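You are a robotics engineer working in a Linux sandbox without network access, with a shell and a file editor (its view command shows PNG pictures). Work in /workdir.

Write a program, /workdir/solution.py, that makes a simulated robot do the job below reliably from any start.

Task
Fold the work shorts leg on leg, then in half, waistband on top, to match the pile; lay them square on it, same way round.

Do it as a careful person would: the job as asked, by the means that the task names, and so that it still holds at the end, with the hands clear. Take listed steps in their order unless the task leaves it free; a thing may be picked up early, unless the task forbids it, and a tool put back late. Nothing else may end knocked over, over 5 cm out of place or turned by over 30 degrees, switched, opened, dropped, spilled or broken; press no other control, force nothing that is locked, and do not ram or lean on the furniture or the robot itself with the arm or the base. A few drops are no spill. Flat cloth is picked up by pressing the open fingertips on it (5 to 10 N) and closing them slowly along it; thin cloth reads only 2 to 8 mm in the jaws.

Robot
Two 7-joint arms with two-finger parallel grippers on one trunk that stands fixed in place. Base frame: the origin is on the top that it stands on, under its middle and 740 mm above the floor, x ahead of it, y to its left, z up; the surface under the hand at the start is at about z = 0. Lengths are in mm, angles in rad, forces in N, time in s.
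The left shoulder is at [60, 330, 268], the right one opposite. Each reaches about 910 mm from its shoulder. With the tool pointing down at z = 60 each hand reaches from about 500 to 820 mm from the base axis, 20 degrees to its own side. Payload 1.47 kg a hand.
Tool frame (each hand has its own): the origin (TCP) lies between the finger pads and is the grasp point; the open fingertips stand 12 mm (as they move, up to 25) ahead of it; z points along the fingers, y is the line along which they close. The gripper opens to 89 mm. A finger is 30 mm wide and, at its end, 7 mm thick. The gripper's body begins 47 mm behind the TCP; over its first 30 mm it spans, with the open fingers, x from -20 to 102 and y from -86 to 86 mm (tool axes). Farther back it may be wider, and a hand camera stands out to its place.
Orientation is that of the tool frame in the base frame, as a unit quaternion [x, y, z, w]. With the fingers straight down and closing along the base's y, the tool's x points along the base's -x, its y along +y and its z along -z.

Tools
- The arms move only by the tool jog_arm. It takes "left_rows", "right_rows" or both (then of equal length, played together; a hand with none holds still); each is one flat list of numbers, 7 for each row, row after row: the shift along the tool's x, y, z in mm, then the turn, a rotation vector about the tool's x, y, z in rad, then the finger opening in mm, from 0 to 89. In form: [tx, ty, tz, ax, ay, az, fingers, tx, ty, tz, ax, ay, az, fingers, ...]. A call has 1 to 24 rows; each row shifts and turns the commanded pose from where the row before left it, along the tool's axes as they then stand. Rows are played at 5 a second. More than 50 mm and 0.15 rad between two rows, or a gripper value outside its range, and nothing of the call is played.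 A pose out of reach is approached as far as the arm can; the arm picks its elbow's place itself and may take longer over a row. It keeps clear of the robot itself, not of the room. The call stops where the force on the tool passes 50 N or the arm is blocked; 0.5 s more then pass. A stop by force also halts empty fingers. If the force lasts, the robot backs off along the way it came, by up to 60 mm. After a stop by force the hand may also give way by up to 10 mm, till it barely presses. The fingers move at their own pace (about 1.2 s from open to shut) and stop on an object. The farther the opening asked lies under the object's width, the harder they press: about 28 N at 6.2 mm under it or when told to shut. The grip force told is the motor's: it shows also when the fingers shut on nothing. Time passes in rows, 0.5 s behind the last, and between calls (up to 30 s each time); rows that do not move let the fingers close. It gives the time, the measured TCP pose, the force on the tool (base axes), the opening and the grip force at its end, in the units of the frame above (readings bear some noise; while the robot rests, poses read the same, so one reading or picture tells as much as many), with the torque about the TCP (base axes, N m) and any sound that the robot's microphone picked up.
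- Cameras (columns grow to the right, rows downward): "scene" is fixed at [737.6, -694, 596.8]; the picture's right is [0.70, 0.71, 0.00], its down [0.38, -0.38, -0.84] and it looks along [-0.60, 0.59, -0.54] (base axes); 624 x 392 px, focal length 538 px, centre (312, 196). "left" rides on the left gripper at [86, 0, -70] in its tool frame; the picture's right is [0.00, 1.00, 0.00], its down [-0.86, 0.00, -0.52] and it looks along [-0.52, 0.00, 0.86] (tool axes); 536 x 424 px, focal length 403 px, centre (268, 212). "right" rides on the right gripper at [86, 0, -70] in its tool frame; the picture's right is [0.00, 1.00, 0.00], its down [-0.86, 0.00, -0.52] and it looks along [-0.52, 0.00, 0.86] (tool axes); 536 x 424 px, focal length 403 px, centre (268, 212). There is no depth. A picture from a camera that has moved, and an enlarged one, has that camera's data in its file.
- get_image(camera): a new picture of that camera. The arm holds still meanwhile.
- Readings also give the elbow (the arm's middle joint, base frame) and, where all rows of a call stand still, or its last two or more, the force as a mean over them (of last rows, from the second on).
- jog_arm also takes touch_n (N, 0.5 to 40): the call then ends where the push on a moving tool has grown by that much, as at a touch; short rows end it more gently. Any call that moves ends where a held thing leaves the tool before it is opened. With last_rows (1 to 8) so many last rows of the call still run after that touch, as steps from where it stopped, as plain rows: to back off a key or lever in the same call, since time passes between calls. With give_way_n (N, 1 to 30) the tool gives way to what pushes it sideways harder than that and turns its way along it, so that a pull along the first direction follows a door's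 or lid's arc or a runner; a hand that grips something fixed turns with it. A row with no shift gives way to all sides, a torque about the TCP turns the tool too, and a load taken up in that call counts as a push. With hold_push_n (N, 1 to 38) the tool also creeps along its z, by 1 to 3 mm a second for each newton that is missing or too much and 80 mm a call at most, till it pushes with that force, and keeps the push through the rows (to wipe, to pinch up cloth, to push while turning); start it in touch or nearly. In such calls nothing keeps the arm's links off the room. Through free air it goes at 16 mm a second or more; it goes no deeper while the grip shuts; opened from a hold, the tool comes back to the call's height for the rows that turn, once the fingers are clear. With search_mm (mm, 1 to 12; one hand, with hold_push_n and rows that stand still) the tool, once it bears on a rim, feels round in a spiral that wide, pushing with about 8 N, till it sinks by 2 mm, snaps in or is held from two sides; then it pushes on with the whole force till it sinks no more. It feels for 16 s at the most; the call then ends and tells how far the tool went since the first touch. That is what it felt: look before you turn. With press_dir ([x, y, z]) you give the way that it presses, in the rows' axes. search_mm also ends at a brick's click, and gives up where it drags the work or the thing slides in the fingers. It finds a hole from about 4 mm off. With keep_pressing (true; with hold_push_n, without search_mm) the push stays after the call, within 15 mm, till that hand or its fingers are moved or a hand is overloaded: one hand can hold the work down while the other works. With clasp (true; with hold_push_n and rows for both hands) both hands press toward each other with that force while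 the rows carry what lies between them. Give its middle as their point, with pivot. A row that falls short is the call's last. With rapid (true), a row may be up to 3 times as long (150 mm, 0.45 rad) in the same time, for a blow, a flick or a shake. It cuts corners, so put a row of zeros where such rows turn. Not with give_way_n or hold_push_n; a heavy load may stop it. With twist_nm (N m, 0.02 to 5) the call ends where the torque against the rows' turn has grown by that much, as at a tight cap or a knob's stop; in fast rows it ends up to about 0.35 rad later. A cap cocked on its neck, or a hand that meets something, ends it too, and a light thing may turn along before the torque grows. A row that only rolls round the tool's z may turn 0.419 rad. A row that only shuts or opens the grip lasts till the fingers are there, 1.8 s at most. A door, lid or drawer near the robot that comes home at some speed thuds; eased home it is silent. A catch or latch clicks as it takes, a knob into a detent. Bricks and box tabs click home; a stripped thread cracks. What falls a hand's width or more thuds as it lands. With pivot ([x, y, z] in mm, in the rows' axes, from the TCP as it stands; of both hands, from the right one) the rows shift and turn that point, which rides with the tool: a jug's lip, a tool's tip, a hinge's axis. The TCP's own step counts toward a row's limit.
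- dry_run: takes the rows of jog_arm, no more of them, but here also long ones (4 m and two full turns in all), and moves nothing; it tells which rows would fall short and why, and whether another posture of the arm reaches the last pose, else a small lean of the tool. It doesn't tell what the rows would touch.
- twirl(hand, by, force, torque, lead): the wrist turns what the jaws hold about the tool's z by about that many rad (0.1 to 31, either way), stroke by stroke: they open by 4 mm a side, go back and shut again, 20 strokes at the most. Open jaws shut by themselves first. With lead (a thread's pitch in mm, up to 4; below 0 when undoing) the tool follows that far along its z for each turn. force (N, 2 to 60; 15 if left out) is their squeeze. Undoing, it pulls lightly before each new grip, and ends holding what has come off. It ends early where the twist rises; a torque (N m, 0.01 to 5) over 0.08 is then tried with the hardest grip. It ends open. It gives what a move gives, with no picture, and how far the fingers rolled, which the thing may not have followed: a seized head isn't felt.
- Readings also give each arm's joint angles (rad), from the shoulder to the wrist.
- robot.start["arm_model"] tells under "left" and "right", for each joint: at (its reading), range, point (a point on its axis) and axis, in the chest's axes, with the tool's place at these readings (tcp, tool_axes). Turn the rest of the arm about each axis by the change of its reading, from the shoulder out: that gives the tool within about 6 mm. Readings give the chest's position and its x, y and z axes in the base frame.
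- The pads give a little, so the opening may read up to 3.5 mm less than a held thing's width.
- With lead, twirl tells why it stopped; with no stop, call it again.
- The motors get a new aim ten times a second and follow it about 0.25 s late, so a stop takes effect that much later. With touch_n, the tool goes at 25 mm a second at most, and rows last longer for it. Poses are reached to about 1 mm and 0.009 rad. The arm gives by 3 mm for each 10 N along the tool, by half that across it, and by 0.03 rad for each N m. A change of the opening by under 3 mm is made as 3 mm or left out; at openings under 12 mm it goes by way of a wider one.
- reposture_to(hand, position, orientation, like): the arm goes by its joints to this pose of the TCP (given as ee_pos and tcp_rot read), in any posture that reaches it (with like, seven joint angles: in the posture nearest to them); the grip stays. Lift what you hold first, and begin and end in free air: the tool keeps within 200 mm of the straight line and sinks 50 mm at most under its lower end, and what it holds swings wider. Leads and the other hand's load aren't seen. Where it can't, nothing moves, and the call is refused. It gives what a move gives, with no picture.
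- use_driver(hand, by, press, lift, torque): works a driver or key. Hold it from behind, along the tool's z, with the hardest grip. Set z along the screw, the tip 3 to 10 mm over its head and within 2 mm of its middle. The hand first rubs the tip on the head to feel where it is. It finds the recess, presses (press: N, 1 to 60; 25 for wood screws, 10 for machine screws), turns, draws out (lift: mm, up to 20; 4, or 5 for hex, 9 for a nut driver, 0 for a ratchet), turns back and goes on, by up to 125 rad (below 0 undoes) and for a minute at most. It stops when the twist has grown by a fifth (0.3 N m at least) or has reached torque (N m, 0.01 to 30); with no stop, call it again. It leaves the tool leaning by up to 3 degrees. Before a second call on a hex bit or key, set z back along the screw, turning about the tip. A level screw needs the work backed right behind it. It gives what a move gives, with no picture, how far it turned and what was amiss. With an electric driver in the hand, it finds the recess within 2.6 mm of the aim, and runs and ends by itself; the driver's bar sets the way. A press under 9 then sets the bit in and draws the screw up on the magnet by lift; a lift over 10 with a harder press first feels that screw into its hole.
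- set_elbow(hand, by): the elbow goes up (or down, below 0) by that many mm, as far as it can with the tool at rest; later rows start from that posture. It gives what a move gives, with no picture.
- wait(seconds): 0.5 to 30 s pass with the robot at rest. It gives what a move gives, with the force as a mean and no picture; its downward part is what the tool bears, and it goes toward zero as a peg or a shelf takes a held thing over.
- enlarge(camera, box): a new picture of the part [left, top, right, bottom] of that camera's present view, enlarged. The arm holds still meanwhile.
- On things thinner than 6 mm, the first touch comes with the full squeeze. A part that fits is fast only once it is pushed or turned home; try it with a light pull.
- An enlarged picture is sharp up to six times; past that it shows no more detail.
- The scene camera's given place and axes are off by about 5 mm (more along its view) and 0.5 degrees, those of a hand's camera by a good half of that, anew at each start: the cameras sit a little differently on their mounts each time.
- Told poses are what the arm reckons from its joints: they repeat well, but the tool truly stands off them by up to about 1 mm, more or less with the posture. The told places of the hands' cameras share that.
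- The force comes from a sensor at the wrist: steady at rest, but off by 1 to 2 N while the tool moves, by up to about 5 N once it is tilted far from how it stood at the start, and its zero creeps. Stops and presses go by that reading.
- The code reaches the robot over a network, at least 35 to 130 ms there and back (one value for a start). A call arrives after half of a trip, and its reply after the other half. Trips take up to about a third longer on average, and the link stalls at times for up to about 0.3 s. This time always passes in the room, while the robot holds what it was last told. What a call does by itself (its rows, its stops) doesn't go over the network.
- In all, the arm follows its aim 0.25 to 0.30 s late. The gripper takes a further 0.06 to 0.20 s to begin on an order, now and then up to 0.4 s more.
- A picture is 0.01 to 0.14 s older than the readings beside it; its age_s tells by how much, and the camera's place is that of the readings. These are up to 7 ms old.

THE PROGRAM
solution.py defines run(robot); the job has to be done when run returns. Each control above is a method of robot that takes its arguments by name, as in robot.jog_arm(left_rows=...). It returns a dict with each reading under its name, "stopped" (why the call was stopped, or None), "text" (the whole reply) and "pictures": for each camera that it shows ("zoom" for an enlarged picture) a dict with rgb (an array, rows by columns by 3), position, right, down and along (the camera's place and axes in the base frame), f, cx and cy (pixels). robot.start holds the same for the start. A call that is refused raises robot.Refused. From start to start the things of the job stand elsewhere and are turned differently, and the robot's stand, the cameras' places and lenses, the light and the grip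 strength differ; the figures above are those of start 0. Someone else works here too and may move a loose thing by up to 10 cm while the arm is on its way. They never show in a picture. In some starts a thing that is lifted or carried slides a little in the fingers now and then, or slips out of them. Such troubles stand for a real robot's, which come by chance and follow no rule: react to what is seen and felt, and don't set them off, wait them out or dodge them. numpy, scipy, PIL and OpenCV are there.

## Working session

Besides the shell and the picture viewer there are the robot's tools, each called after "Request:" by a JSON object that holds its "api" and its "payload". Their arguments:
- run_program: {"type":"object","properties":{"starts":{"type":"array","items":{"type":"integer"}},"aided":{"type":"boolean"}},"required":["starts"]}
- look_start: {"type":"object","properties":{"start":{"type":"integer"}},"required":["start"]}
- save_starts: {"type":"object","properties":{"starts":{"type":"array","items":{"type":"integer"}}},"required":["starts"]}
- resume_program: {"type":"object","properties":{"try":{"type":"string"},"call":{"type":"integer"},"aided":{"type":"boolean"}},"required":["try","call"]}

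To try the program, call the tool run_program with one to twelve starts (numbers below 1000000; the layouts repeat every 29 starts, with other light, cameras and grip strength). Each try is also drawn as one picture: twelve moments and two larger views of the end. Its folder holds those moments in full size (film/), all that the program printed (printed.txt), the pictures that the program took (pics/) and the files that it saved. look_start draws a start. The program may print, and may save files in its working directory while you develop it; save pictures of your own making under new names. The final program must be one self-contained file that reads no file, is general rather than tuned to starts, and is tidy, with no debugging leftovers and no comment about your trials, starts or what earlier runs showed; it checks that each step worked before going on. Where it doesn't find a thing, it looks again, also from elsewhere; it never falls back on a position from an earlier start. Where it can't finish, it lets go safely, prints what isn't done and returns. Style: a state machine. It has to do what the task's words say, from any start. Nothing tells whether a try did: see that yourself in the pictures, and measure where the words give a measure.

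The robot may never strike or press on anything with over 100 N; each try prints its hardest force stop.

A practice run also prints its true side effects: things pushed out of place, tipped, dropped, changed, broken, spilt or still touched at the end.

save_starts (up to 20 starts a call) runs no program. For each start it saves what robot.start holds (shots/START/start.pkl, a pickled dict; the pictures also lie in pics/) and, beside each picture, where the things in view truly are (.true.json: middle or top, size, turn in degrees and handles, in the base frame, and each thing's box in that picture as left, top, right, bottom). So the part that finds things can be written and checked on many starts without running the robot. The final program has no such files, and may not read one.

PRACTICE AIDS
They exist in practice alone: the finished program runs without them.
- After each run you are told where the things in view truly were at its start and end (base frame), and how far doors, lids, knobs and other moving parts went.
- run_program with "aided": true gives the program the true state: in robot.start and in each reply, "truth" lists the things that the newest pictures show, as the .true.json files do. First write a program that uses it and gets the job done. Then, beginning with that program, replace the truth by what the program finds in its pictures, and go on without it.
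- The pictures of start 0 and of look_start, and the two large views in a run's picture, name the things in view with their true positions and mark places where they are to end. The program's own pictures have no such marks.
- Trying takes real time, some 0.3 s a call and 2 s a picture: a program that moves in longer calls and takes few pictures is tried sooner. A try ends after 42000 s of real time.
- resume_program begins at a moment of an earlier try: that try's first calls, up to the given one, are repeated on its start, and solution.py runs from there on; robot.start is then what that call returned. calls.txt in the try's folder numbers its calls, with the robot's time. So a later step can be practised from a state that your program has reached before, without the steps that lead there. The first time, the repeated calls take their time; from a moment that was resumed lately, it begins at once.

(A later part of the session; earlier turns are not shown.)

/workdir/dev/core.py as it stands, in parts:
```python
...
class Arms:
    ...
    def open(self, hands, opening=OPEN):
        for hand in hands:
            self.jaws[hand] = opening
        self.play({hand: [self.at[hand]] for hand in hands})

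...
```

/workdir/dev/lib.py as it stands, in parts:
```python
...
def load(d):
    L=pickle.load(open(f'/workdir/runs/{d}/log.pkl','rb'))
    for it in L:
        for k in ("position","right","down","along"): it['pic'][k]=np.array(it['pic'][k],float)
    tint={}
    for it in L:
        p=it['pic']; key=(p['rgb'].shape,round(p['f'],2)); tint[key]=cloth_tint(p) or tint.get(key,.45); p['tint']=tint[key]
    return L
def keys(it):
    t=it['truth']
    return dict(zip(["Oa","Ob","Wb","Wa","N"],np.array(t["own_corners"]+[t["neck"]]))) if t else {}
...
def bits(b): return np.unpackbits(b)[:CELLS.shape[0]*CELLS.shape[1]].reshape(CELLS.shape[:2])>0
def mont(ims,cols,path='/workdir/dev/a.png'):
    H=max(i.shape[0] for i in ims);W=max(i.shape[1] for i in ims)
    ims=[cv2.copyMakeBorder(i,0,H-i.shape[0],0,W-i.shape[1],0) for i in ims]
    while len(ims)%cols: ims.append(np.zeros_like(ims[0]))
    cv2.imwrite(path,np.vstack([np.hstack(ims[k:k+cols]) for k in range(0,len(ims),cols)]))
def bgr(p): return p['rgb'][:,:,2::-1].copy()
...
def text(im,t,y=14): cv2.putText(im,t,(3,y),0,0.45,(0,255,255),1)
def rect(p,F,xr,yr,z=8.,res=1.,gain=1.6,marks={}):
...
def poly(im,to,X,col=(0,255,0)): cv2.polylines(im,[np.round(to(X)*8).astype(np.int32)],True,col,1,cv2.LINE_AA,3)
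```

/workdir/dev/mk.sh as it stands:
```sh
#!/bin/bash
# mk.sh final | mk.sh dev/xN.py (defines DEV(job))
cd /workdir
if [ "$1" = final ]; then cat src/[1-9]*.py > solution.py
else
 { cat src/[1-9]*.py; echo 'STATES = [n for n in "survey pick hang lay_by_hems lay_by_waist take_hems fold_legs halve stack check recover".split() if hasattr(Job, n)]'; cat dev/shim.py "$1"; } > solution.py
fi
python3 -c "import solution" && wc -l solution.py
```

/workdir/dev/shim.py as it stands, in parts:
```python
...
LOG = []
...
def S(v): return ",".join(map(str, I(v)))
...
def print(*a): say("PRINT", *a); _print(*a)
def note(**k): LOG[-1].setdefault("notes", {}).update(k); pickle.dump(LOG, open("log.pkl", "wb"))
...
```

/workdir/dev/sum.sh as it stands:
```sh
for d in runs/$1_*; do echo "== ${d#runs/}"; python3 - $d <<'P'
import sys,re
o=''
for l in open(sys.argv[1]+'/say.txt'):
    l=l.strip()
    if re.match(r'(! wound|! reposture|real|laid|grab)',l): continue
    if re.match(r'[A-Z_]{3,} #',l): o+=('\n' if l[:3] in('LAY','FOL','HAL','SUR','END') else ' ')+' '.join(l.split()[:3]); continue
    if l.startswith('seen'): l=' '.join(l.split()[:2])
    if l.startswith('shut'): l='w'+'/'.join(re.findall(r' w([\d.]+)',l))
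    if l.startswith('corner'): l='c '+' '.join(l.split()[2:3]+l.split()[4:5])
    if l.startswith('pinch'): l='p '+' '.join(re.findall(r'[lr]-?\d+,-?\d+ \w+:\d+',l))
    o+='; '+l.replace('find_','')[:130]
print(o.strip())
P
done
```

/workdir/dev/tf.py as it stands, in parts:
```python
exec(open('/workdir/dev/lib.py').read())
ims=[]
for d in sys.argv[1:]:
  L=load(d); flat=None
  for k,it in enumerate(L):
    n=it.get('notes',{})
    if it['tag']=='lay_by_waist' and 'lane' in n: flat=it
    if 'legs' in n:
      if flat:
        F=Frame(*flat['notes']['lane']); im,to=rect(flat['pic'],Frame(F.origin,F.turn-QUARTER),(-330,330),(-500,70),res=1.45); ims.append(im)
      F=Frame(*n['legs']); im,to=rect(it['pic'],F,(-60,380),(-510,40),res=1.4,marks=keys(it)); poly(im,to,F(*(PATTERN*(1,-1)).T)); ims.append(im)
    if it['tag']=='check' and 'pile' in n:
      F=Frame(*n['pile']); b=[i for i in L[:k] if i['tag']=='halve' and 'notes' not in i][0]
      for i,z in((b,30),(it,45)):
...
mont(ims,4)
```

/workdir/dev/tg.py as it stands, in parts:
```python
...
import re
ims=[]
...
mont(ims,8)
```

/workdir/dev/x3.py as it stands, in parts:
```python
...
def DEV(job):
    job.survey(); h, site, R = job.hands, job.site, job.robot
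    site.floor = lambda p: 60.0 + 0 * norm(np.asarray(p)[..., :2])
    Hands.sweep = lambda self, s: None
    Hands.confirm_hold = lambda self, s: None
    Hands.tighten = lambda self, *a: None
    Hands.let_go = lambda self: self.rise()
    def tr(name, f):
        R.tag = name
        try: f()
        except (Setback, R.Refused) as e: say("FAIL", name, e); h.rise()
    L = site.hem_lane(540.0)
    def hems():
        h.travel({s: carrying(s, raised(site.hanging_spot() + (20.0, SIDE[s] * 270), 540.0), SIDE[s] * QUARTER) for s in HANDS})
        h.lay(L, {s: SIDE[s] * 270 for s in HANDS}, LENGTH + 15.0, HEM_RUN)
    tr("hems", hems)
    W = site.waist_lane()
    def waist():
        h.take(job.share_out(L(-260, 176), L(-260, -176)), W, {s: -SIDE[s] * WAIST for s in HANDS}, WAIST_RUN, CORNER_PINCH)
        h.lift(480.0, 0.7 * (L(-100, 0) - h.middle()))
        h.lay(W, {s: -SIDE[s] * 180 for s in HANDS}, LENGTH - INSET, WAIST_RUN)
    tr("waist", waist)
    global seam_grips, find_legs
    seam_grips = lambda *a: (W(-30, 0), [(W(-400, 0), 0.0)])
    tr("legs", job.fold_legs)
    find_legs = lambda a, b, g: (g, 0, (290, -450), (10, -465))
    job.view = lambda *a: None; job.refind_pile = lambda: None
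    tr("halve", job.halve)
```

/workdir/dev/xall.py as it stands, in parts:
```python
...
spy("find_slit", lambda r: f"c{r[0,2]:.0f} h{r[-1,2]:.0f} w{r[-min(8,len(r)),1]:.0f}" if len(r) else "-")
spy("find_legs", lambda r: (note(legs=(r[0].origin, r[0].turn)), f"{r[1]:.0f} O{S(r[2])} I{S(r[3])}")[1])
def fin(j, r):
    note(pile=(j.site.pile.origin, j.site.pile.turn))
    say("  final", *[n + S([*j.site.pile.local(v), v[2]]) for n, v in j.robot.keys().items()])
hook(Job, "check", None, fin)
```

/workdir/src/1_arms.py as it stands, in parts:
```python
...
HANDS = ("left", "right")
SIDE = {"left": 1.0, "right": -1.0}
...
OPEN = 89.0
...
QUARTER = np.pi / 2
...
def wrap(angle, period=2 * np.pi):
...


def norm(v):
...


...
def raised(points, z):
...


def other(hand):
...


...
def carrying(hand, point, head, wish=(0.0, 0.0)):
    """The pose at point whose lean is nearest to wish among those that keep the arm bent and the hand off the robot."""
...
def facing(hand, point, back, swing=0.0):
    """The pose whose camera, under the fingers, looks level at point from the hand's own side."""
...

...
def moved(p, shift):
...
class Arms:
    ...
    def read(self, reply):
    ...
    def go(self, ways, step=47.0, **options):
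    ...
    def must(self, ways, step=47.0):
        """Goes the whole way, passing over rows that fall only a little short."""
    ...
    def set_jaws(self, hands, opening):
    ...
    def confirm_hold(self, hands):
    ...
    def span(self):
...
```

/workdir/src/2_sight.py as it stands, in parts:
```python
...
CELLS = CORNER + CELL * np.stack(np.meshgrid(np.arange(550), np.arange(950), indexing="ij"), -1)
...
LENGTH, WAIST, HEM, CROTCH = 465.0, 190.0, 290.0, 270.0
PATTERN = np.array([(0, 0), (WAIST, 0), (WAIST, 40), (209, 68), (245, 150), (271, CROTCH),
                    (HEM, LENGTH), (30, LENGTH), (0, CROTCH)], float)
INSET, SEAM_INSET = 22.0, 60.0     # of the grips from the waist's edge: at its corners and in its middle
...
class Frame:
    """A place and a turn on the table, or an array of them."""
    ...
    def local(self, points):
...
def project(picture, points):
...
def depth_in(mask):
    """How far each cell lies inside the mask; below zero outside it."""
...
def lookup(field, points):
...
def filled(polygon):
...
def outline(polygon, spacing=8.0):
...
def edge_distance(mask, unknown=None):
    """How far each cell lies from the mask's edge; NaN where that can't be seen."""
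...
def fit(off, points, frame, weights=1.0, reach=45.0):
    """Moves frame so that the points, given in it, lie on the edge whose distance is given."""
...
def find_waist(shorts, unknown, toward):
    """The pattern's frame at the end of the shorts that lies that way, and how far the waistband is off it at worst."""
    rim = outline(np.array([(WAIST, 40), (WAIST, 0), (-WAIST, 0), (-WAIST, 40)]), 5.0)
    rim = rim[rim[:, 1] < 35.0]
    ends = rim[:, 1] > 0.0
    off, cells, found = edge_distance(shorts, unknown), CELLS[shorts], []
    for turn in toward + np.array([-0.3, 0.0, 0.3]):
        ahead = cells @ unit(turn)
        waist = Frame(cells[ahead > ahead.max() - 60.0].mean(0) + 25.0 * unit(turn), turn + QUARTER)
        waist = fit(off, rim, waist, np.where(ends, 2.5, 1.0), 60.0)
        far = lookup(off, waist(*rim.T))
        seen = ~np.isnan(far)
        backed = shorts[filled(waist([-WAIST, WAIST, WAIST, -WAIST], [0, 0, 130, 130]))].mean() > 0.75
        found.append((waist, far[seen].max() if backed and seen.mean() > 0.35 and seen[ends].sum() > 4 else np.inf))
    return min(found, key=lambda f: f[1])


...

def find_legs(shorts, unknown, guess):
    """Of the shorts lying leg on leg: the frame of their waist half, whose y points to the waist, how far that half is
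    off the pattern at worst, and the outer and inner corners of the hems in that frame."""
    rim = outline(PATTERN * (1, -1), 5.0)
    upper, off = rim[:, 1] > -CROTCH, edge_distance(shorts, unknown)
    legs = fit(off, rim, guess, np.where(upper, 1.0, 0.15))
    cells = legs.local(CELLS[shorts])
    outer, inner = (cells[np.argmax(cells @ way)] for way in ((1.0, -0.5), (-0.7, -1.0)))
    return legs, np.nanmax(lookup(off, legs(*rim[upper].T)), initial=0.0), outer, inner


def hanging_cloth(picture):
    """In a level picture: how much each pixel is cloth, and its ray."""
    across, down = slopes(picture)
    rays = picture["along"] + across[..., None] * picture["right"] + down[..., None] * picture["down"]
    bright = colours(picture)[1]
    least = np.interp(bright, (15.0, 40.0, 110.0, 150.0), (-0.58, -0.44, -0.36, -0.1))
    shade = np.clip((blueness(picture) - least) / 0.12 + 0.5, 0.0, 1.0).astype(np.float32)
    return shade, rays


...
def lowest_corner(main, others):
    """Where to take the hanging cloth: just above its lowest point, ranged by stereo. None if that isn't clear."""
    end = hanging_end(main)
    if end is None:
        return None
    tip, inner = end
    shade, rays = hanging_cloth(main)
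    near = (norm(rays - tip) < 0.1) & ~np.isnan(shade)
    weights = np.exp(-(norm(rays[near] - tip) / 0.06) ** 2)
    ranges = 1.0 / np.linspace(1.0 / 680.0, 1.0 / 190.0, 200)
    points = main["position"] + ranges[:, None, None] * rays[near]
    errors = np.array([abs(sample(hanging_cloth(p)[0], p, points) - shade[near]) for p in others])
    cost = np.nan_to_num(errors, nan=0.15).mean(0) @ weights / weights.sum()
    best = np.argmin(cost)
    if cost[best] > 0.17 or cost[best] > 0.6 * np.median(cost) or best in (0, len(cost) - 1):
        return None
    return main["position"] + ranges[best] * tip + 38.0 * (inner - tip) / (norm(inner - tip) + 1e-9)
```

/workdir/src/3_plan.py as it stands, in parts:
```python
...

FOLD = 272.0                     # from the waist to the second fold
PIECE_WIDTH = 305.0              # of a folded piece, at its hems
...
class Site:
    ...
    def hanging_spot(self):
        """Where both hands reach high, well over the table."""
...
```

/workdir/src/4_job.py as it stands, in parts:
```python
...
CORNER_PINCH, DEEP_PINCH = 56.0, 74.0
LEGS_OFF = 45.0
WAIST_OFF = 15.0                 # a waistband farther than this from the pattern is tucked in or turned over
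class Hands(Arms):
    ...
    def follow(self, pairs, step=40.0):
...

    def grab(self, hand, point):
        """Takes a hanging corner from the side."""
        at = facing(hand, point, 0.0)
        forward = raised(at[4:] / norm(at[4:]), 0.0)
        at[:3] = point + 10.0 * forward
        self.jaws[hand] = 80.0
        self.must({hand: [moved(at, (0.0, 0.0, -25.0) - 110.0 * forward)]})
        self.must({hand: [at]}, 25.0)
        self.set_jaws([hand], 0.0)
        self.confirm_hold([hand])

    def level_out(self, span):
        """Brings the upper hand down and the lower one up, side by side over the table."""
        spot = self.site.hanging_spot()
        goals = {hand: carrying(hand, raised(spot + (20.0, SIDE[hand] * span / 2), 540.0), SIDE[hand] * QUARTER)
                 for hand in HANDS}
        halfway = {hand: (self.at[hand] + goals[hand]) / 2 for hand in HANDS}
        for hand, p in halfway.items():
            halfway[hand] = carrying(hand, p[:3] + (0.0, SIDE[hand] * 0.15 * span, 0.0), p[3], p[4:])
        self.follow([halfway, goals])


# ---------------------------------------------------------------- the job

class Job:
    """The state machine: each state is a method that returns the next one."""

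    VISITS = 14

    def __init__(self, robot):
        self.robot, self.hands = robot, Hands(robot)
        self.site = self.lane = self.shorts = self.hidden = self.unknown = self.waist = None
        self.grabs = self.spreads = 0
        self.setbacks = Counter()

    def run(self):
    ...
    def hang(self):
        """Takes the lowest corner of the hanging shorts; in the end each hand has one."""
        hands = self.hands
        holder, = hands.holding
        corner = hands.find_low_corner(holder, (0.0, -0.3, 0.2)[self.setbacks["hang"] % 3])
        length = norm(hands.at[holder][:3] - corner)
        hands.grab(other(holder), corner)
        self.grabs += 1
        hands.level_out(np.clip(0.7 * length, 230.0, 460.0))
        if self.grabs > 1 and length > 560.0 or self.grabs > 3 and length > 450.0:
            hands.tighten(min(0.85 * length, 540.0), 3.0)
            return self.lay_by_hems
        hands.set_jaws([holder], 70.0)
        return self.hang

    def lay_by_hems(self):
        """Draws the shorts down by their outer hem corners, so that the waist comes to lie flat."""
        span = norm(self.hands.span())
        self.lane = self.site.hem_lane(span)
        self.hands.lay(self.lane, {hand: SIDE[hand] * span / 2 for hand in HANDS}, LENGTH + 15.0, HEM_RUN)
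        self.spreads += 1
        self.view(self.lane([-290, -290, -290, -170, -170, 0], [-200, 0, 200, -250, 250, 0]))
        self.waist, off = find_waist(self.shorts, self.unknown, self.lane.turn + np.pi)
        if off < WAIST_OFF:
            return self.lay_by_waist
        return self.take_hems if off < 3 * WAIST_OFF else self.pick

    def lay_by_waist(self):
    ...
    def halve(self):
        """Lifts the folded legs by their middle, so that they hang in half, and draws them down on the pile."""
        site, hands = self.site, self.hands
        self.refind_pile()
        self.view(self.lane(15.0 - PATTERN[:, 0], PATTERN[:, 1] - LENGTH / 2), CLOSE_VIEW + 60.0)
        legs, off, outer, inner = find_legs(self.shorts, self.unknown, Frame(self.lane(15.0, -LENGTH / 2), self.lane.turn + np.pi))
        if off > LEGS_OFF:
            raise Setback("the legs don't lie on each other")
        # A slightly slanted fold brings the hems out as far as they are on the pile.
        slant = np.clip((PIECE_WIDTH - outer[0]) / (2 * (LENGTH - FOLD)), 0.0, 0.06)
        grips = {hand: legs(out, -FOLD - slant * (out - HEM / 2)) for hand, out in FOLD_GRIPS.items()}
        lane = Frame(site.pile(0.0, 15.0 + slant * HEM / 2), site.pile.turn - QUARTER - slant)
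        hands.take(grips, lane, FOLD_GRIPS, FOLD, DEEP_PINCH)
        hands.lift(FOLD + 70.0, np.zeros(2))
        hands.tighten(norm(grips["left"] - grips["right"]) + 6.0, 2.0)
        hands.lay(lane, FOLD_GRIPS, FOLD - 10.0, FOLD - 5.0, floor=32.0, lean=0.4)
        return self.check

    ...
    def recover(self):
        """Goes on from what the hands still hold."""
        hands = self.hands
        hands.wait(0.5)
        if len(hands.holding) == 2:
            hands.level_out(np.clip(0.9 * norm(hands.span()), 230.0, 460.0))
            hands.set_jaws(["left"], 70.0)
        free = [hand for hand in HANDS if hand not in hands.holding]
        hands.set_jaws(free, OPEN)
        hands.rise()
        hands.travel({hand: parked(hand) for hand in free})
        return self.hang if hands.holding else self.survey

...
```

View /workdir/dev/a.png

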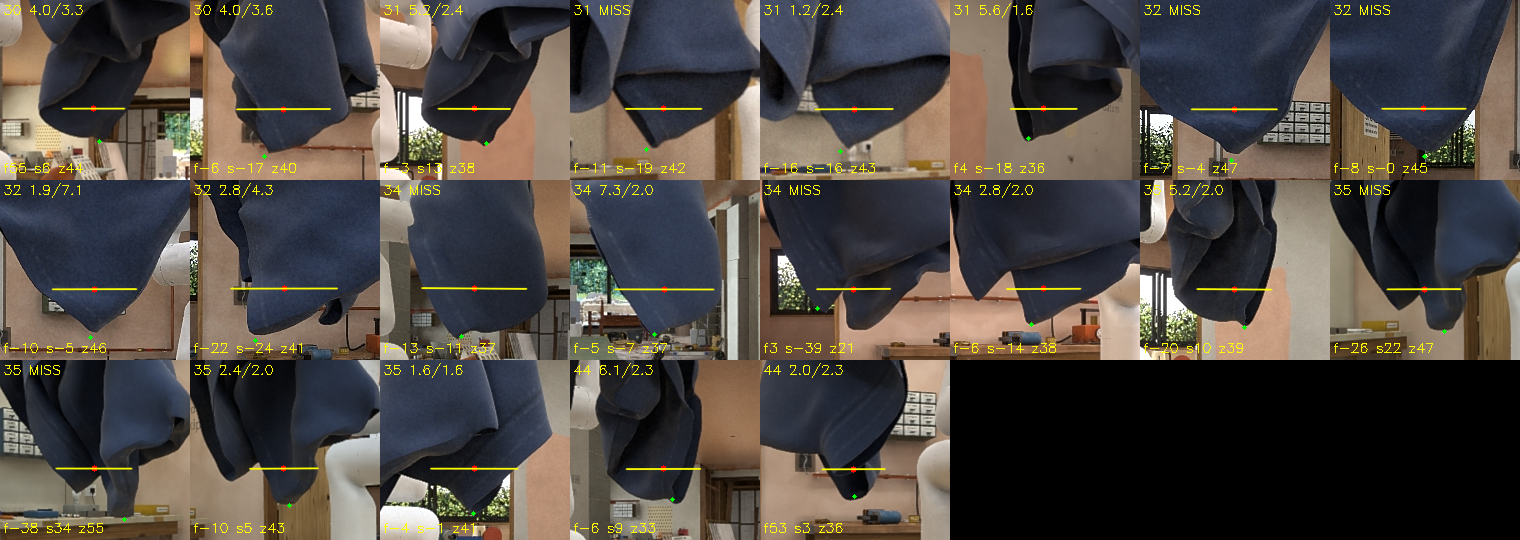

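```bash
cd /workdir && python3 - <<'E'
s=open('src/2_sight.py').read()
s=s.replace("+ 38.0 * (inner - tip)","+ 28.0 * (inner - tip)")
open('src/2_sight.py','w').write(s)
s=open('src/4_job.py').read()
old=s[s.index('    def grab('):s.index('    def level_out')]
new='''    def grab(self, hand, point):
        """Takes a hanging corner: the open jaws pass under its tip and rise round it."""
        at = facing(hand, point, 0.0)
        forward = raised(at[4:] / norm(at[4:]), 0.0)
        at[:3] = point + 32.0 * forward
        self.jaws[hand] = OPEN
        self.must({hand: [moved(at, (0.0, 0.0, -45.0) - 130.0 * forward)]})
        self.must({hand: [moved(at, (0.0, 0.0, -38.0) - 15.0 * forward), at]}, 25.0)
        self.set_jaws([hand], 0.0)
        self.confirm_hold([hand])

'''
s=s.replace(old,new)
open('src/4_job.py','w').write(s)
s=open('src/3_plan.py').read()
s=s.replace("FOLD = 272.0 ","FOLD = 265.0 ")
open('src/3_plan.py','w').write(s)
E
cat > dev/tv.py <<'E'
exec(open('/workdir/dev/lib.py').read())
ims=[]
for d in sys.argv[2:]:
  for it in load(d):
    n=it.get('notes',{})
    if 'shorts' in n and it['tag'] in sys.argv[1].split(','):
      F=Frame(*n['lane']); G=Frame(F.origin,F.turn-QUARTER); xr,yr=(-400,400),((-400,150) if 'hems' in it['tag'] else (-500,50))
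      im,to=rect(it['pic'],G,xr,yr,res=2.,marks=keys(it))
      for m,col in ((n['shorts'],(0,255,0)),(n['unknown'],(0,0,255))):
        for c in cv2.findContours(bits(m).astype(np.uint8),cv2.RETR_LIST,cv2.CHAIN_APPROX_NONE)[0]: poly(im,to,CELLS[c[:,0,1],c[:,0,0]],col)
      text(im,f"{d[:3]}/{d[9:]} #{it['call']}"); ims.append(im)
mont(ims,4)
E
python3 dev/tv.py lay_by_hems 025_start44 025_start31 025_start35 025_start30 025_start34
```

```text
(no output)
```

View /workdir/dev/a.png

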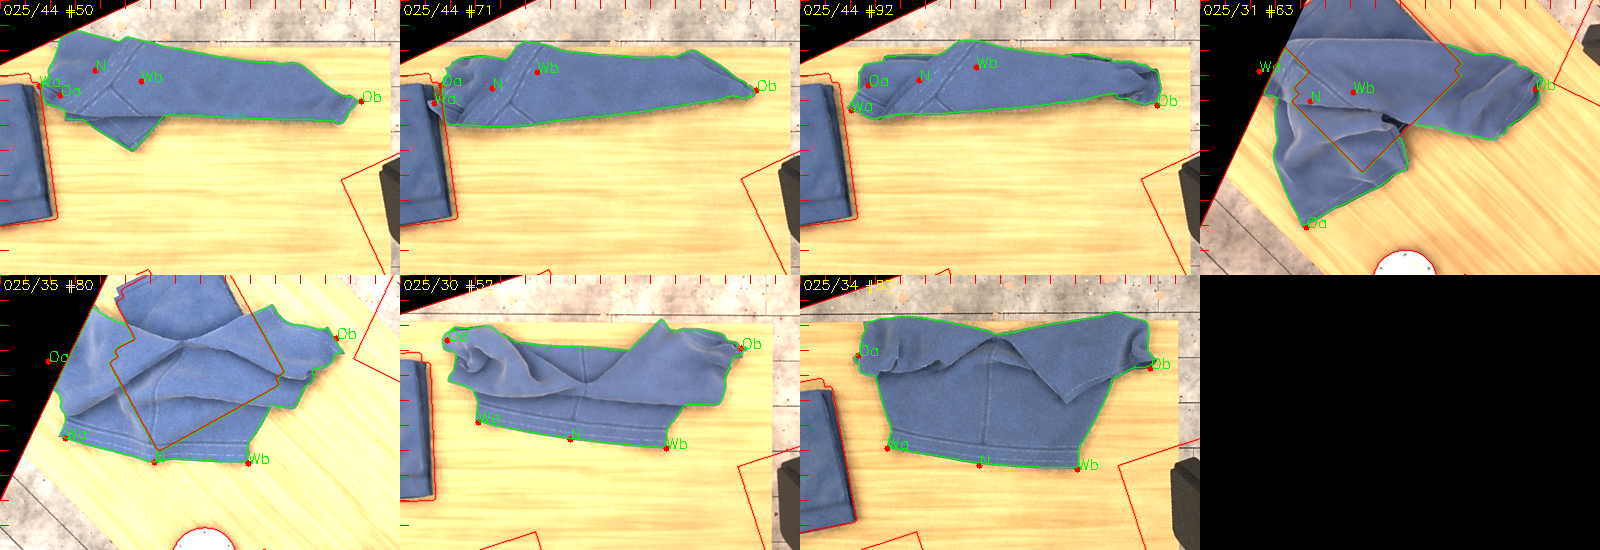

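```bash
cd /workdir && python3 - <<'E'
s=open('src/2_sight.py').read()
s=s.replace('''        backed = shorts[filled(waist([-WAIST, WAIST, WAIST, -WAIST], [0, 0, 130, 130]))].mean() > 0.75
''','''        hips = filled(waist([-WAIST, WAIST, WAIST, -WAIST], [0, 0, 130, 130]))
        backed = shorts[hips].mean() > 0.4 and (shorts | unknown)[hips].mean() > 0.85
''')
s=s.replace("PATTERN = np.array([(0, 0), (WAIST, 0), (WAIST, 40),","PATTERN = np.array([(0, 0), (WAIST, 8), (WAIST, 44),")
s=s.replace("(HEM, LENGTH), (30, LENGTH), (0, CROTCH)]","(HEM, LENGTH), (26, LENGTH - 4), (0, CROTCH)]")
old=s[s.index('def find_legs('):s.index('def hanging_cloth')]
new='''def find_legs(shorts, unknown, guess):
    """Of the shorts lying leg on leg: their frame, whose y points to the waist, how far their edge is off the pattern
    at worst, and how far out their hems reach."""
    rim, off = outline(PATTERN * (1, -1), 5.0), edge_distance(shorts, unknown)
    upper = rim[:, 1] > -CROTCH
    legs = fit(off, rim, guess, np.where(upper, 1.0, 0.15))
    missing = np.nanmax(lookup(off, legs(*rim.T)) * np.where(upper, 1.0, 0.6), initial=0.0)
    jutting = -depth_in(filled(legs(*(PATTERN * (1, -1)).T)))[shorts].min()
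    out, up = legs.local(CELLS[shorts]).T
    return legs, max(missing, 0.7 * jutting), out[up < 70.0 - LENGTH].max(initial=HEM - 10.0)


'''
s=s.replace(old,new)
open('src/2_sight.py','w').write(s)
s=open('src/4_job.py').read()
s=s.replace('''        legs, off, outer, inner = find_legs(self.shorts, self.unknown, Frame(self.lane(15.0, -LENGTH / 2), self.lane.turn + np.pi))
''','''        guess = Frame(self.lane(15.0, -LENGTH / 2), self.lane.turn + np.pi)
        legs, off, hems = find_legs(self.shorts, self.unknown, guess)
''').replace("PIECE_WIDTH - outer[0]","PIECE_WIDTH - hems").replace("LEGS_OFF = 45.0","LEGS_OFF = 24.0")
old=s[s.index('    def level_out('):s.index('\n\n# ---------------------------------------------------------------- the job')]
new='''    def level_out(self, span):
        """Brings the hands side by side over the table. The lower one first rises past the other, so that cloth
        which is draped over its corner falls off."""
        def beside(hand, apart, z):
            return carrying(hand, raised(self.site.hanging_spot() + (20.0, SIDE[hand] * apart / 2), z), SIDE[hand] * QUARTER)

        lower = min(HANDS, key=lambda hand: self.at[hand][2])
        past = {hand: beside(hand, 250.0, 770.0 if hand == lower else 600.0) for hand in HANDS}
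        halfway = {hand: (self.at[hand] + past[hand]) / 2 for hand in HANDS}
        for hand, p in halfway.items():
            halfway[hand] = carrying(hand, p[:3] + (0.0, SIDE[hand] * 90.0, 0.0), p[3], p[4:])
        self.follow([halfway, past])
        self.follow([{hand: beside(hand, span, 560.0) for hand in HANDS}])

    def hand_over(self, holder):
        """Brings the lower hand up beside the holder, which lets go."""
        spot = self.site.hanging_spot()
        goals = {hand: carrying(hand, raised(spot + (0.0, SIDE[hand] * 140.0), 620.0), SIDE[hand] * QUARTER) for hand in HANDS}
        halfway = {hand: (self.at[hand] + goals[hand]) / 2 for hand in HANDS}
        for hand, p in halfway.items():
            halfway[hand] = carrying(hand, p[:3] + (0.0, SIDE[hand] * 60.0, 0.0), p[3], p[4:])
        self.follow([halfway, goals])
        self.set_jaws([holder], 70.0)
'''
new='''    def beside(self, span, heights):
        """Poses side by side over the table."""
        spot = self.site.hanging_spot()
        return {hand: carrying(hand, raised(spot + (20.0, SIDE[hand] * span / 2), heights[hand]), SIDE[hand] * QUARTER)
                for hand in HANDS}

    def change_over(self):
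        """Raises the lower hand past the upper one, so that cloth which is draped over its corner falls off."""
        lower = min(HANDS, key=lambda hand: self.at[hand][2])
        rise = np.clip(norm(self.span()) - 400.0, 0.0, 170.0)
        goals = self.beside(250.0, {lower: 600.0 + rise, other(lower): 600.0})
        halfway = {hand: (self.at[hand] + goals[hand]) / 2 for hand in HANDS}
        for hand, p in halfway.items():
            halfway[hand] = carrying(hand, p[:3] + (0.0, SIDE[hand] * (40.0 + 0.3 * rise), 0.0), p[3], p[4:])
        self.follow([halfway, goals])
'''
s=s.replace(old,new)
s=s.replace('''        hands.level_out(np.clip(0.7 * length, 230.0, 460.0))
        if self.grabs > 1 and length > 560.0 or self.grabs > 3 and length > 450.0:
''','''        hands.change_over()
        if self.grabs > 1 and length > 560.0 or self.grabs > 3 and length > 450.0:
            hands.follow([hands.beside(min(0.75 * length, 500.0), dict.fromkeys(HANDS, 550.0))])
''')
s=s.replace('''            hands.level_out(np.clip(0.9 * norm(hands.span()), 230.0, 460.0))
''','''            hands.change_over()
''')
s=s.replace('''        if off < WAIST_OFF:
            return self.lay_by_waist
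        return self.take_hems if off < 3 * WAIST_OFF else self.pick
''','''        if off > 3 * WAIST_OFF or self.lane.local(self.waist.origin)[0] > -150.0:
            return self.pick
        return self.lay_by_waist if off < WAIST_OFF else self.take_hems
''')
open('src/4_job.py','w').write(s)
s=open('dev/xall.py').read()
s=s.replace('f"{r[1]:.0f} O{S(r[2])} I{S(r[3])}"','f"{r[1]:.0f} O{r[2]:.0f}"')
s=s.replace('''def fin(j, r):
    note(pile=(j.site.pile.origin, j.site.pile.turn))
''','''def fin(j, r):
    note(pile=(j.site.pile.origin, j.site.pile.turn))
    p = dict(LOG[-1]["pic"]); p.update({k: np.array(p[k], float) for k in ("position", "right", "down", "along")})
    u = project(p, raised(j.site.pile([-30, 330, 330, -30], [-30, -30, 300, 300]), 45.0)); c = u.mean(0); w = max(np.ptp(u[:, 0]), np.ptp(u[:, 1]) * 536 / 424) / 2
    hand = min(HANDS, key=lambda h: norm(j.hands.at[h][:3] - p["position"])); j.robot.tag = "zoom"
    j.robot.enlarge(camera=hand, box=[int(max(c[0] - w, 0)), int(max(c[1] - w * 424 / 536, 0)), int(min(c[0] + w, 535)), int(min(c[1] + w * 424 / 536, 423))])
''')
open('dev/xall.py','w').write(s)
s=open('dev/x3.py').read().replace("(g, 0, (290, -450), (10, -465))","(g, 0, 290)"); open('dev/x3.py','w').write(s)
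E
dev/mk.sh dev/xall.py
```

```text
1284 solution.py
```

Request:
{"api": "run_program", "payload": {"starts": [38,44,32,29,33,35], "aided": true}}

```text
start 38: the program ran to its end; ended at 329 s after 149 calls; force stops 0; side effects: none; picture: runs/026_start38/film.png
truly, at the start (base frame, mm): blue work shorts middle [292.0, -157.0, 27.0], its own corners (two of the hem, then the upper outer ends) [[267.0, -106.0, 1.0], [224.0, -222.0, 1.0], [243.0, -168.0, 13.0], [211.0, -122.0, 1.0]], the middle of its top edge [214.0, -277.0, 34.0], 24% lying open; folded work shorts middle [284.0, 233.0, 24.0], turned 89.0 degrees; folded work shorts middle [304.0, 232.0, 8.0], turned 86.0 degrees
truly, at the end (base frame, mm): blue work shorts middle [300.0, 214.0, 43.0], its own corners (two of the hem, then the upper outer ends) [[270.0, 368.0, 40.0], [241.0, 374.0, 44.0], [170.0, 283.0, 47.0], [169.0, 267.0, 72.0]], the middle of its top edge [141.0, 102.0, 55.0], 29% lying open; folded work shorts middle [284.0, 233.0, 24.0], turned 89.0 degrees

start 44: the program ran to its end; ended at 384 s after 174 calls; force stops 0; side effects: none; picture: runs/026_start44/film.png
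truly, at the start (base frame, mm): blue work shorts middle [354.0, -135.0, 27.0], its own corners (two of the hem, then the upper outer ends) [[330.0, -83.0, 1.0], [284.0, -198.0, 1.0], [305.0, -145.0, 13.0], [274.0, -98.0, 1.0]], the middle of its top edge [274.0, -253.0, 33.0], 24% lying open; folded work shorts middle [363.0, 314.0, 24.0], turned 100.0 degrees; folded work shorts middle [380.0, 312.0, 8.0], turned 97.0 degrees
truly, at the end (base frame, mm): blue work shorts middle [389.0, 297.0, 44.0], its own corners (two of the hem, then the upper outer ends) [[331.0, 451.0, 34.0], [290.0, 426.0, 53.0], [230.0, 319.0, 44.0], [249.0, 333.0, 59.0]], the middle of its top edge [252.0, 148.0, 53.0], 31% lying open; folded work shorts middle [363.0, 314.0, 24.0], turned 100.0 degrees

start 32: the program ran to its end; ended at 281 s after 125 calls; force stops 0; side effects: none; picture: runs/026_start32/film.png
truly, at the start (base frame, mm): blue work shorts middle [293.0, -414.0, 27.0], its own corners (two of the hem, then the upper outer ends) [[253.0, -373.0, 1.0], [247.0, -496.0, 1.0], [249.0, -440.0, 13.0], [204.0, -405.0, 1.0]], the middle of its top edge [255.0, -552.0, 34.0], 24% lying open; folded work shorts middle [257.0, 71.0, 24.0], turned 110.0 degrees; folded work shorts middle [280.0, 66.0, 8.0], turned 108.0 degrees
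truly, at the end (base frame, mm): blue work shorts middle [278.0, 50.0, 43.0], its own corners (two of the hem, then the upper outer ends) [[210.0, 179.0, 33.0], [151.0, 157.0, 34.0], [123.0, 56.0, 47.0], [128.0, 65.0, 59.0]], the middle of its top edge [167.0, -111.0, 56.0], 31% lying open; folded work shorts middle [257.0, 71.0, 24.0], turned 110.0 degrees; folded work shorts middle [280.0, 66.0, 8.0], turned 108.0 degrees

start 29: the program ran to its end; ended at 278 s after 126 calls; force stops 0; side effects: none; picture: runs/026_start29/film.png
truly, at the start (base frame, mm): blue work shorts middle [318.0, -344.0, 27.0], its own corners (two of the hem, then the upper outer ends) [[272.0, -307.0, 2.0], [283.0, -432.0, 1.0], [278.0, -374.0, 13.0], [229.0, -346.0, 1.0]], the middle of its top edge [298.0, -485.0, 34.0], 24% lying open; folded work shorts middle [227.0, 42.0, 24.0], turned 89.0 degrees; folded work shorts middle [247.0, 43.0, 8.0], turned 87.0 degrees
truly, at the end (base frame, mm): blue work shorts middle [373.0, -146.0, 9.0], its own corners (two of the hem, then the upper outer ends) [[440.0, 226.0, 9.0], [632.0, -297.0, -115.0], [273.0, -420.0, 4.0], [93.0, -87.0, 42.0]], the middle of its top edge [171.0, -251.0, 2.0], 87% lying open

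start 33: the program ran to its end; ended at 208 s after 87 calls; force stops 0; side effects: none; picture: runs/026_start33/film.png
truly, at the start (base frame, mm): blue work shorts middle [203.0, -34.0, 27.0], its own corners (two of the hem, then the upper outer ends) [[196.0, 23.0, 2.0], [117.0, -72.0, 1.0], [153.0, -28.0, 13.0], [138.0, 26.0, 1.0]], the middle of its top edge [90.0, -121.0, 33.0], 24% lying open; folded work shorts middle [493.0, 469.0, 24.0], turned 35.0 degrees; folded work shorts middle [496.0, 450.0, 8.0], turned 32.0 degrees
truly, at the end (base frame, mm): blue work shorts middle [314.0, 162.0, 11.0], its own corners (two of the hem, then the upper outer ends) [[678.0, 145.0, 13.0], [203.0, -155.0, 15.0], [177.0, 125.0, 1.0], [359.0, 376.0, 24.0]], the middle of its top edge [271.0, 289.0, 2.0], 76% lying open; folded work shorts middle [493.0, 469.0, 24.0], turned 35.0 degrees; folded work shorts middle [496.0, 450.0, 8.0], turned 32.0 degrees
hang: the cloth left the right hand

start 35: the program ran to its end; ended at 228 s after 100 calls; force stops 0; side effects: none; picture: runs/026_start35/film.png
truly, at the start (base frame, mm): blue work shorts middle [227.0, -5.0, 27.0], its own corners (two of the hem, then the upper outer ends) [[230.0, 53.0, 2.0], [135.0, -26.0, 1.0], [179.0, 11.0, 13.0], [174.0, 67.0, 1.0]], the middle of its top edge [99.0, -69.0, 34.0], 24% lying open; folded work shorts middle [490.0, 383.0, 24.0], turned 30.0 degrees; folded work shorts middle [488.0, 366.0, 8.0], turned 27.0 degrees
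truly, at the end (base frame, mm): blue work shorts middle [397.0, 332.0, 24.0], its own corners (two of the hem, then the upper outer ends) [[423.0, 69.0, 15.0], [462.0, 620.0, 7.0], [340.0, 491.0, 4.0], [327.0, 137.0, 9.0]], the middle of its top edge [322.0, 320.0, 5.0], 50% lying open
```

```bash
cd /workdir; sed -i "s/if re.match(r'(! wound|! reposture|real|laid|grab)',l): continue/if re.match(r'(! wound|! reposture|real|laid|grab)',l) or 'held thing left' in l: continue/" dev/sum.sh; bash dev/sum.sh 026
```

```text
== 026_start29
SURVEY #0 t0 PICK #6 t10; p r218,-198 Oa:121; w7.2 HANG #10 t24; c Ob:32 L540 HANG #24 t57; c Wa:19 L663; taut 541 T0.9
LAY_BY_HEMS #40 t90; lay 520,-380 0; seen 0.34; waist 34 PICK #51 t115; p r510,-94 Ob:36; w4.4 HANG #55 t134; c Wa:17 L654 HANG #75 t168; c Ob:38 L689; taut 541 T0.5
LAY_BY_HEMS #93 t204; lay 520,-380 0; seen 0.49; waist 14
LAY_BY_WAIST #104 t227; p l331,-196 Wa:18 r339,-540 Wb:26; w4.4/5.6; taut 369 T10.0; lay 200,-240 210; seen 0.87; waist 3; slit -; LATE
END #126 t278
== 026_start32
SURVEY #0 t0 PICK #6 t10; p r284,-542 N:30; w8.4 HANG #10 t24; ~r #11 w8.4>7.1 z417; c Oa:36 L441 HANG #24 t59; c Ob:29 L676; taut 539 T0.9
LAY_BY_HEMS #40 t98; lay 540,-360 0; seen 0.41; waist 15
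LAY_BY_WAIST #51 t121; p l328,-214 Wa:24 r399,-554 Wb:24; w10.8/9.3; ~r #58 w8.7>5.6 z474; taut 367 T8.6; lay 200,-240 210; seen 0.86; waist 8; slit c276 h452 w83
FOLD_LEGS #71 t169; slit c276 h452 w83; p r233,-225 N:68 l547,-41 Oa:234; w4.0/8.1; ~r #87 w8.1>5.6 z358; taut 378 T2.3; lay 460,-140 320
HALVE #100 t229; seen 0.49; legs 8 O296; p r465,-126 N:262 l330,7 Oa:204; w6.5/12.4; taut 195 T1.3; lay 418,-38 18 CHECK #122 t276; final Oa273,144,33 Ob271,207,34 Wb185,266,47 Wa192,258,59 N13,279,56
END #125 t281
== 026_start33
SURVEY #0 t0 PICK #6 t10; p l216,144 Oa:122; w7.2 HANG #10 t24; ~l #11 w7.2>4.4 z416; c Ob:41 L533 HANG #24 t57; c Oa:33 L695; ~r #36 w1.6>0.0 z859; PRINT hang: the cloth left the right hand RECOVER #36 t82 HANG #39 t90; c Ob:30 L679; taut 540 T0.6
LAY_BY_HEMS #56 t130; lay 520,360 10; seen 0.46; waist 15
LAY_BY_WAIST #67 t154; p l251,451 Wa:42 r481,112 Wb:77; w3.2/4.0; taut 420 T-0.1; lay 200,240 140; seen 0.76; waist 24; LATE
END #87 t208
== 026_start35
SURVEY #0 t0 PICK #6 t11; p l272,168 Oa:122; w6.8 HANG #10 t24; ~l #11 w6.8>4.0 z417; c Ob:36 L525 HANG #24 t58; c Oa:36 L677; taut 541 T1.1
LAY_BY_HEMS #40 t91; lay 480,340 0; seen 0.38; waist inf PICK #51 t115; p l470,82 Ob:20; w8.0 HANG #55 t132; c Oa:54 L630; ~l #67 w6.4>4.8 z639 HANG #69 t166; c Ob:45 L645; taut 540 T0.7
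LAY_BY_HEMS #89 t205; lay 480,340 0; seen 0.5; waist 15; LATE
END #100 t228
== 026_start38
SURVEY #0 t0 PICK #6 t11; p l244,12 Oa:120; w4.3 HANG #10 t25; c Ob:29 L524 HANG #24 t57; c Oa:33 L660; taut 540 T0.4
LAY_BY_HEMS #40 t93; lay 540,-220 0; seen 0.54; waist 25 TAKE_HEMS #51 t115; seen 0.54; p l527,76 Oa:15 r548,-471 Ob:23; w4.9/6.7; taut 540 T1.0
LAY_BY_HEMS #61 t146; lay 540,-220 0; seen 0.41; waist 13
LAY_BY_WAIST #72 t169; p l402,-26 Wa:19 r400,-370 Wb:31; w9.3/7.2; ~r #79 w6.7>4.3 z475; taut 368 T8.2; lay 200,-240 210; seen 0.85; waist 4; slit c276 h444 w96
FOLD_LEGS #93 t216; slit c276 h444 w96; p r233,-230 N:62 l552,-71 Ob:252; w9.3/4.9; ~l #109 w9.3>3.5 z354; taut 365 T2.0; lay 460,-120 330
HALVE #122 t274; seen 0.48; legs 10 O280; p r462,-100 N:260 l308,11 Ob:191; w10.7/8.4; taut 192 T2.2; lay 387,78 -6 CHECK #145 t323; final Oa285,153,40 Ob290,182,44 Wb196,249,47 Wa180,249,72 N14,270,55
END #149 t329
== 026_start44
SURVEY #0 t0 PICK #6 t10; p l314,28 Oa:112; w7.2 HANG #10 t23; c Ob:24 L521 HANG #24 t58; c Oa:41 L682; taut 541 T1.1
LAY_BY_HEMS #40 t92; lay 540,-180 0; seen 0.4; waist 60 PICK #51 t113; p r512,-442 Ob:31; w10.4 HANG #55 t127; c Oa:24 L596 HANG #69 t156; c Ob:27 L661; taut 540 T0.5
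LAY_BY_HEMS #85 t190; lay 540,-220 0; seen 0.57; waist 7
LAY_BY_WAIST #96 t212; p l329,2 Wa:20 r290,-347 Wb:31; w5.2/11.6; ~r #101 w11.6>9.9 z477; taut 367 T8.6; lay 140,40 160; seen 0.89; waist 11; slit c268 h436 w90
FOLD_LEGS #118 t264; slit c268 h436 w90; p l169,34 N:68 r501,-72 Oa:295; w4.9/4.9; taut 363 T1.3; lay 240,-260 200
HALVE #148 t328; seen 0.48; legs 14 O286; p r256,-271 N:271 l439,-217 Ob:196; w8.4/10.4; taut 194 T3.2; lay 497,181 6 CHECK #171 t380; final Oa292,144,34 Ob274,188,53 Wb178,264,44 Wa189,243,59 N6,269,53
END #174 t384
```

```bash
cd /workdir
python3 dev/tf.py 026_start32 026_start38 026_start44; python3 -c "
import cv2; i=cv2.imread('/workdir/dev/a.png'); cv2.imwrite('/workdir/dev/a.png',cv2.resize(i,None,fx=.85,fy=.85,interpolation=cv2.INTER_AREA))"
```

```text
(no output)
```

View /workdir/dev/a.png

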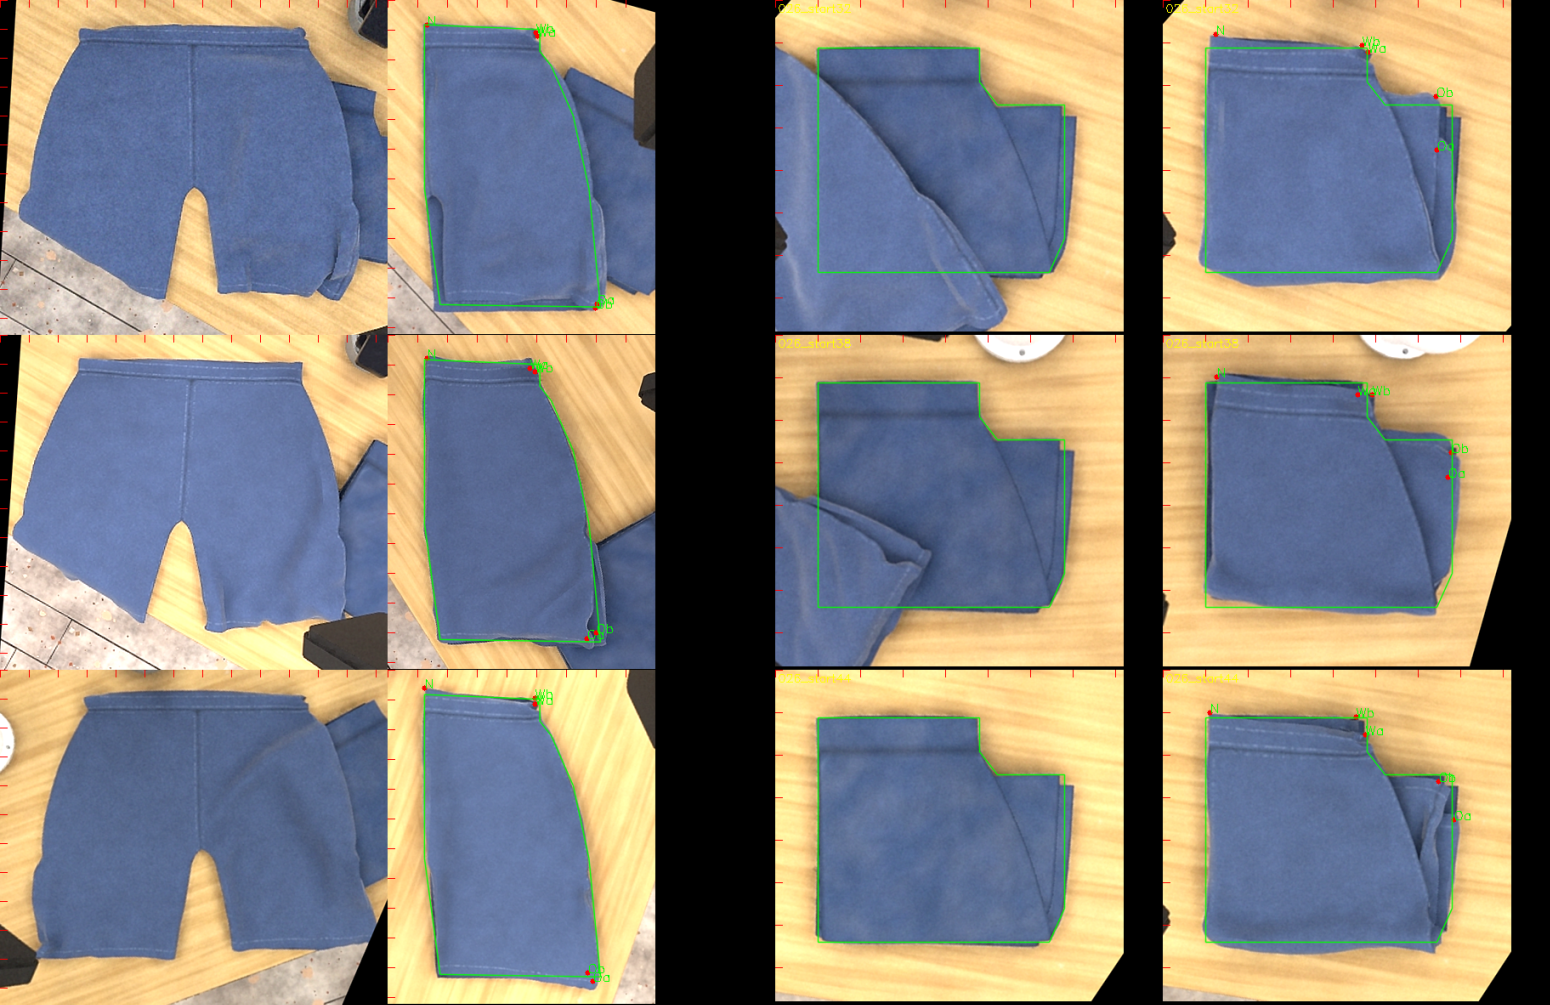

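```bash
cd /workdir && cat > dev/tm.py <<'E'
# final piece against the true box of the pile's top piece (box = +-158.5 x +-139)
exec(open('/workdir/dev/lib.py').read())
for d in sys.argv[1:]:
  L=load(d); P=[x for i in L for x in i['all'] or [] if 'folded' in x['name'] and x['centre'][2]>20]
  for it in L:
    if it['tag']=='check' and 'pile' in it.get('notes',{}) and P and it['truth']:
      B=Frame(P[-1]['centre'][:2],np.radians(P[-1]['yaw'])); t=it['truth']; F=Frame(*it['notes']['pile'])
      print(d,'ctr in mine',np.round(F.local(B.origin)),round(np.degrees(wrap(F.turn-B.turn)),1),'corners',np.round(B.local(np.array(t['corners']))).astype(int).tolist(),'top',t['top_z'],'open',t['lies_open'])
E
python3 dev/tm.py 025_start30 025_start34 026_start32 026_start38 026_start44; ls runs/026_start38/film; python3 - <<'E'
exec(open('/workdir/dev/lib.py').read())
ims=[]
for d in ('026_start32','026_start38','026_start44'):
    L=load(d); it=[i for i in L if i['tag']=='zoom'][-1]; ims.append(np.clip(bgr(it['pic'])*1.5,0,255).astype(np.uint8))
mont(ims,3)
E
```

```text
025_start30 ctr in mine [154. 132.] -1.7 corners [[118, -145], [128, 47], [-147, 144], [-163, -100]] top 79.0 open 0.3
025_start34 ctr in mine [157. 134.] -0.4 corners [[114, -137], [137, 20], [-149, 150], [-154, -126]] top 81.0 open 0.31
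026_start32 ctr in mine [155. 135.] -0.9 corners [[124, -134], [119, 70], [-146, 148], [-162, -112]] top 72.0 open 0.31
026_start38 ctr in mine [151. 133.] -1.4 corners [[146, 45], [-135, 143], [-159, -107], [104, -142]] top 80.0 open 0.29
026_start44 ctr in mine [152. 134.] -1.0 corners [[121, -137], [134, 44], [-149, 139], [-155, -120]] top 78.0 open 0.31
00_0s.png
01_29s.png
02_48s.png
03_74s.png
04_91s.png
05_115s.png
06_143s.png
07_178s.png
08_203s.png
09_246s.png
10_284s.png
11_329s.png
```

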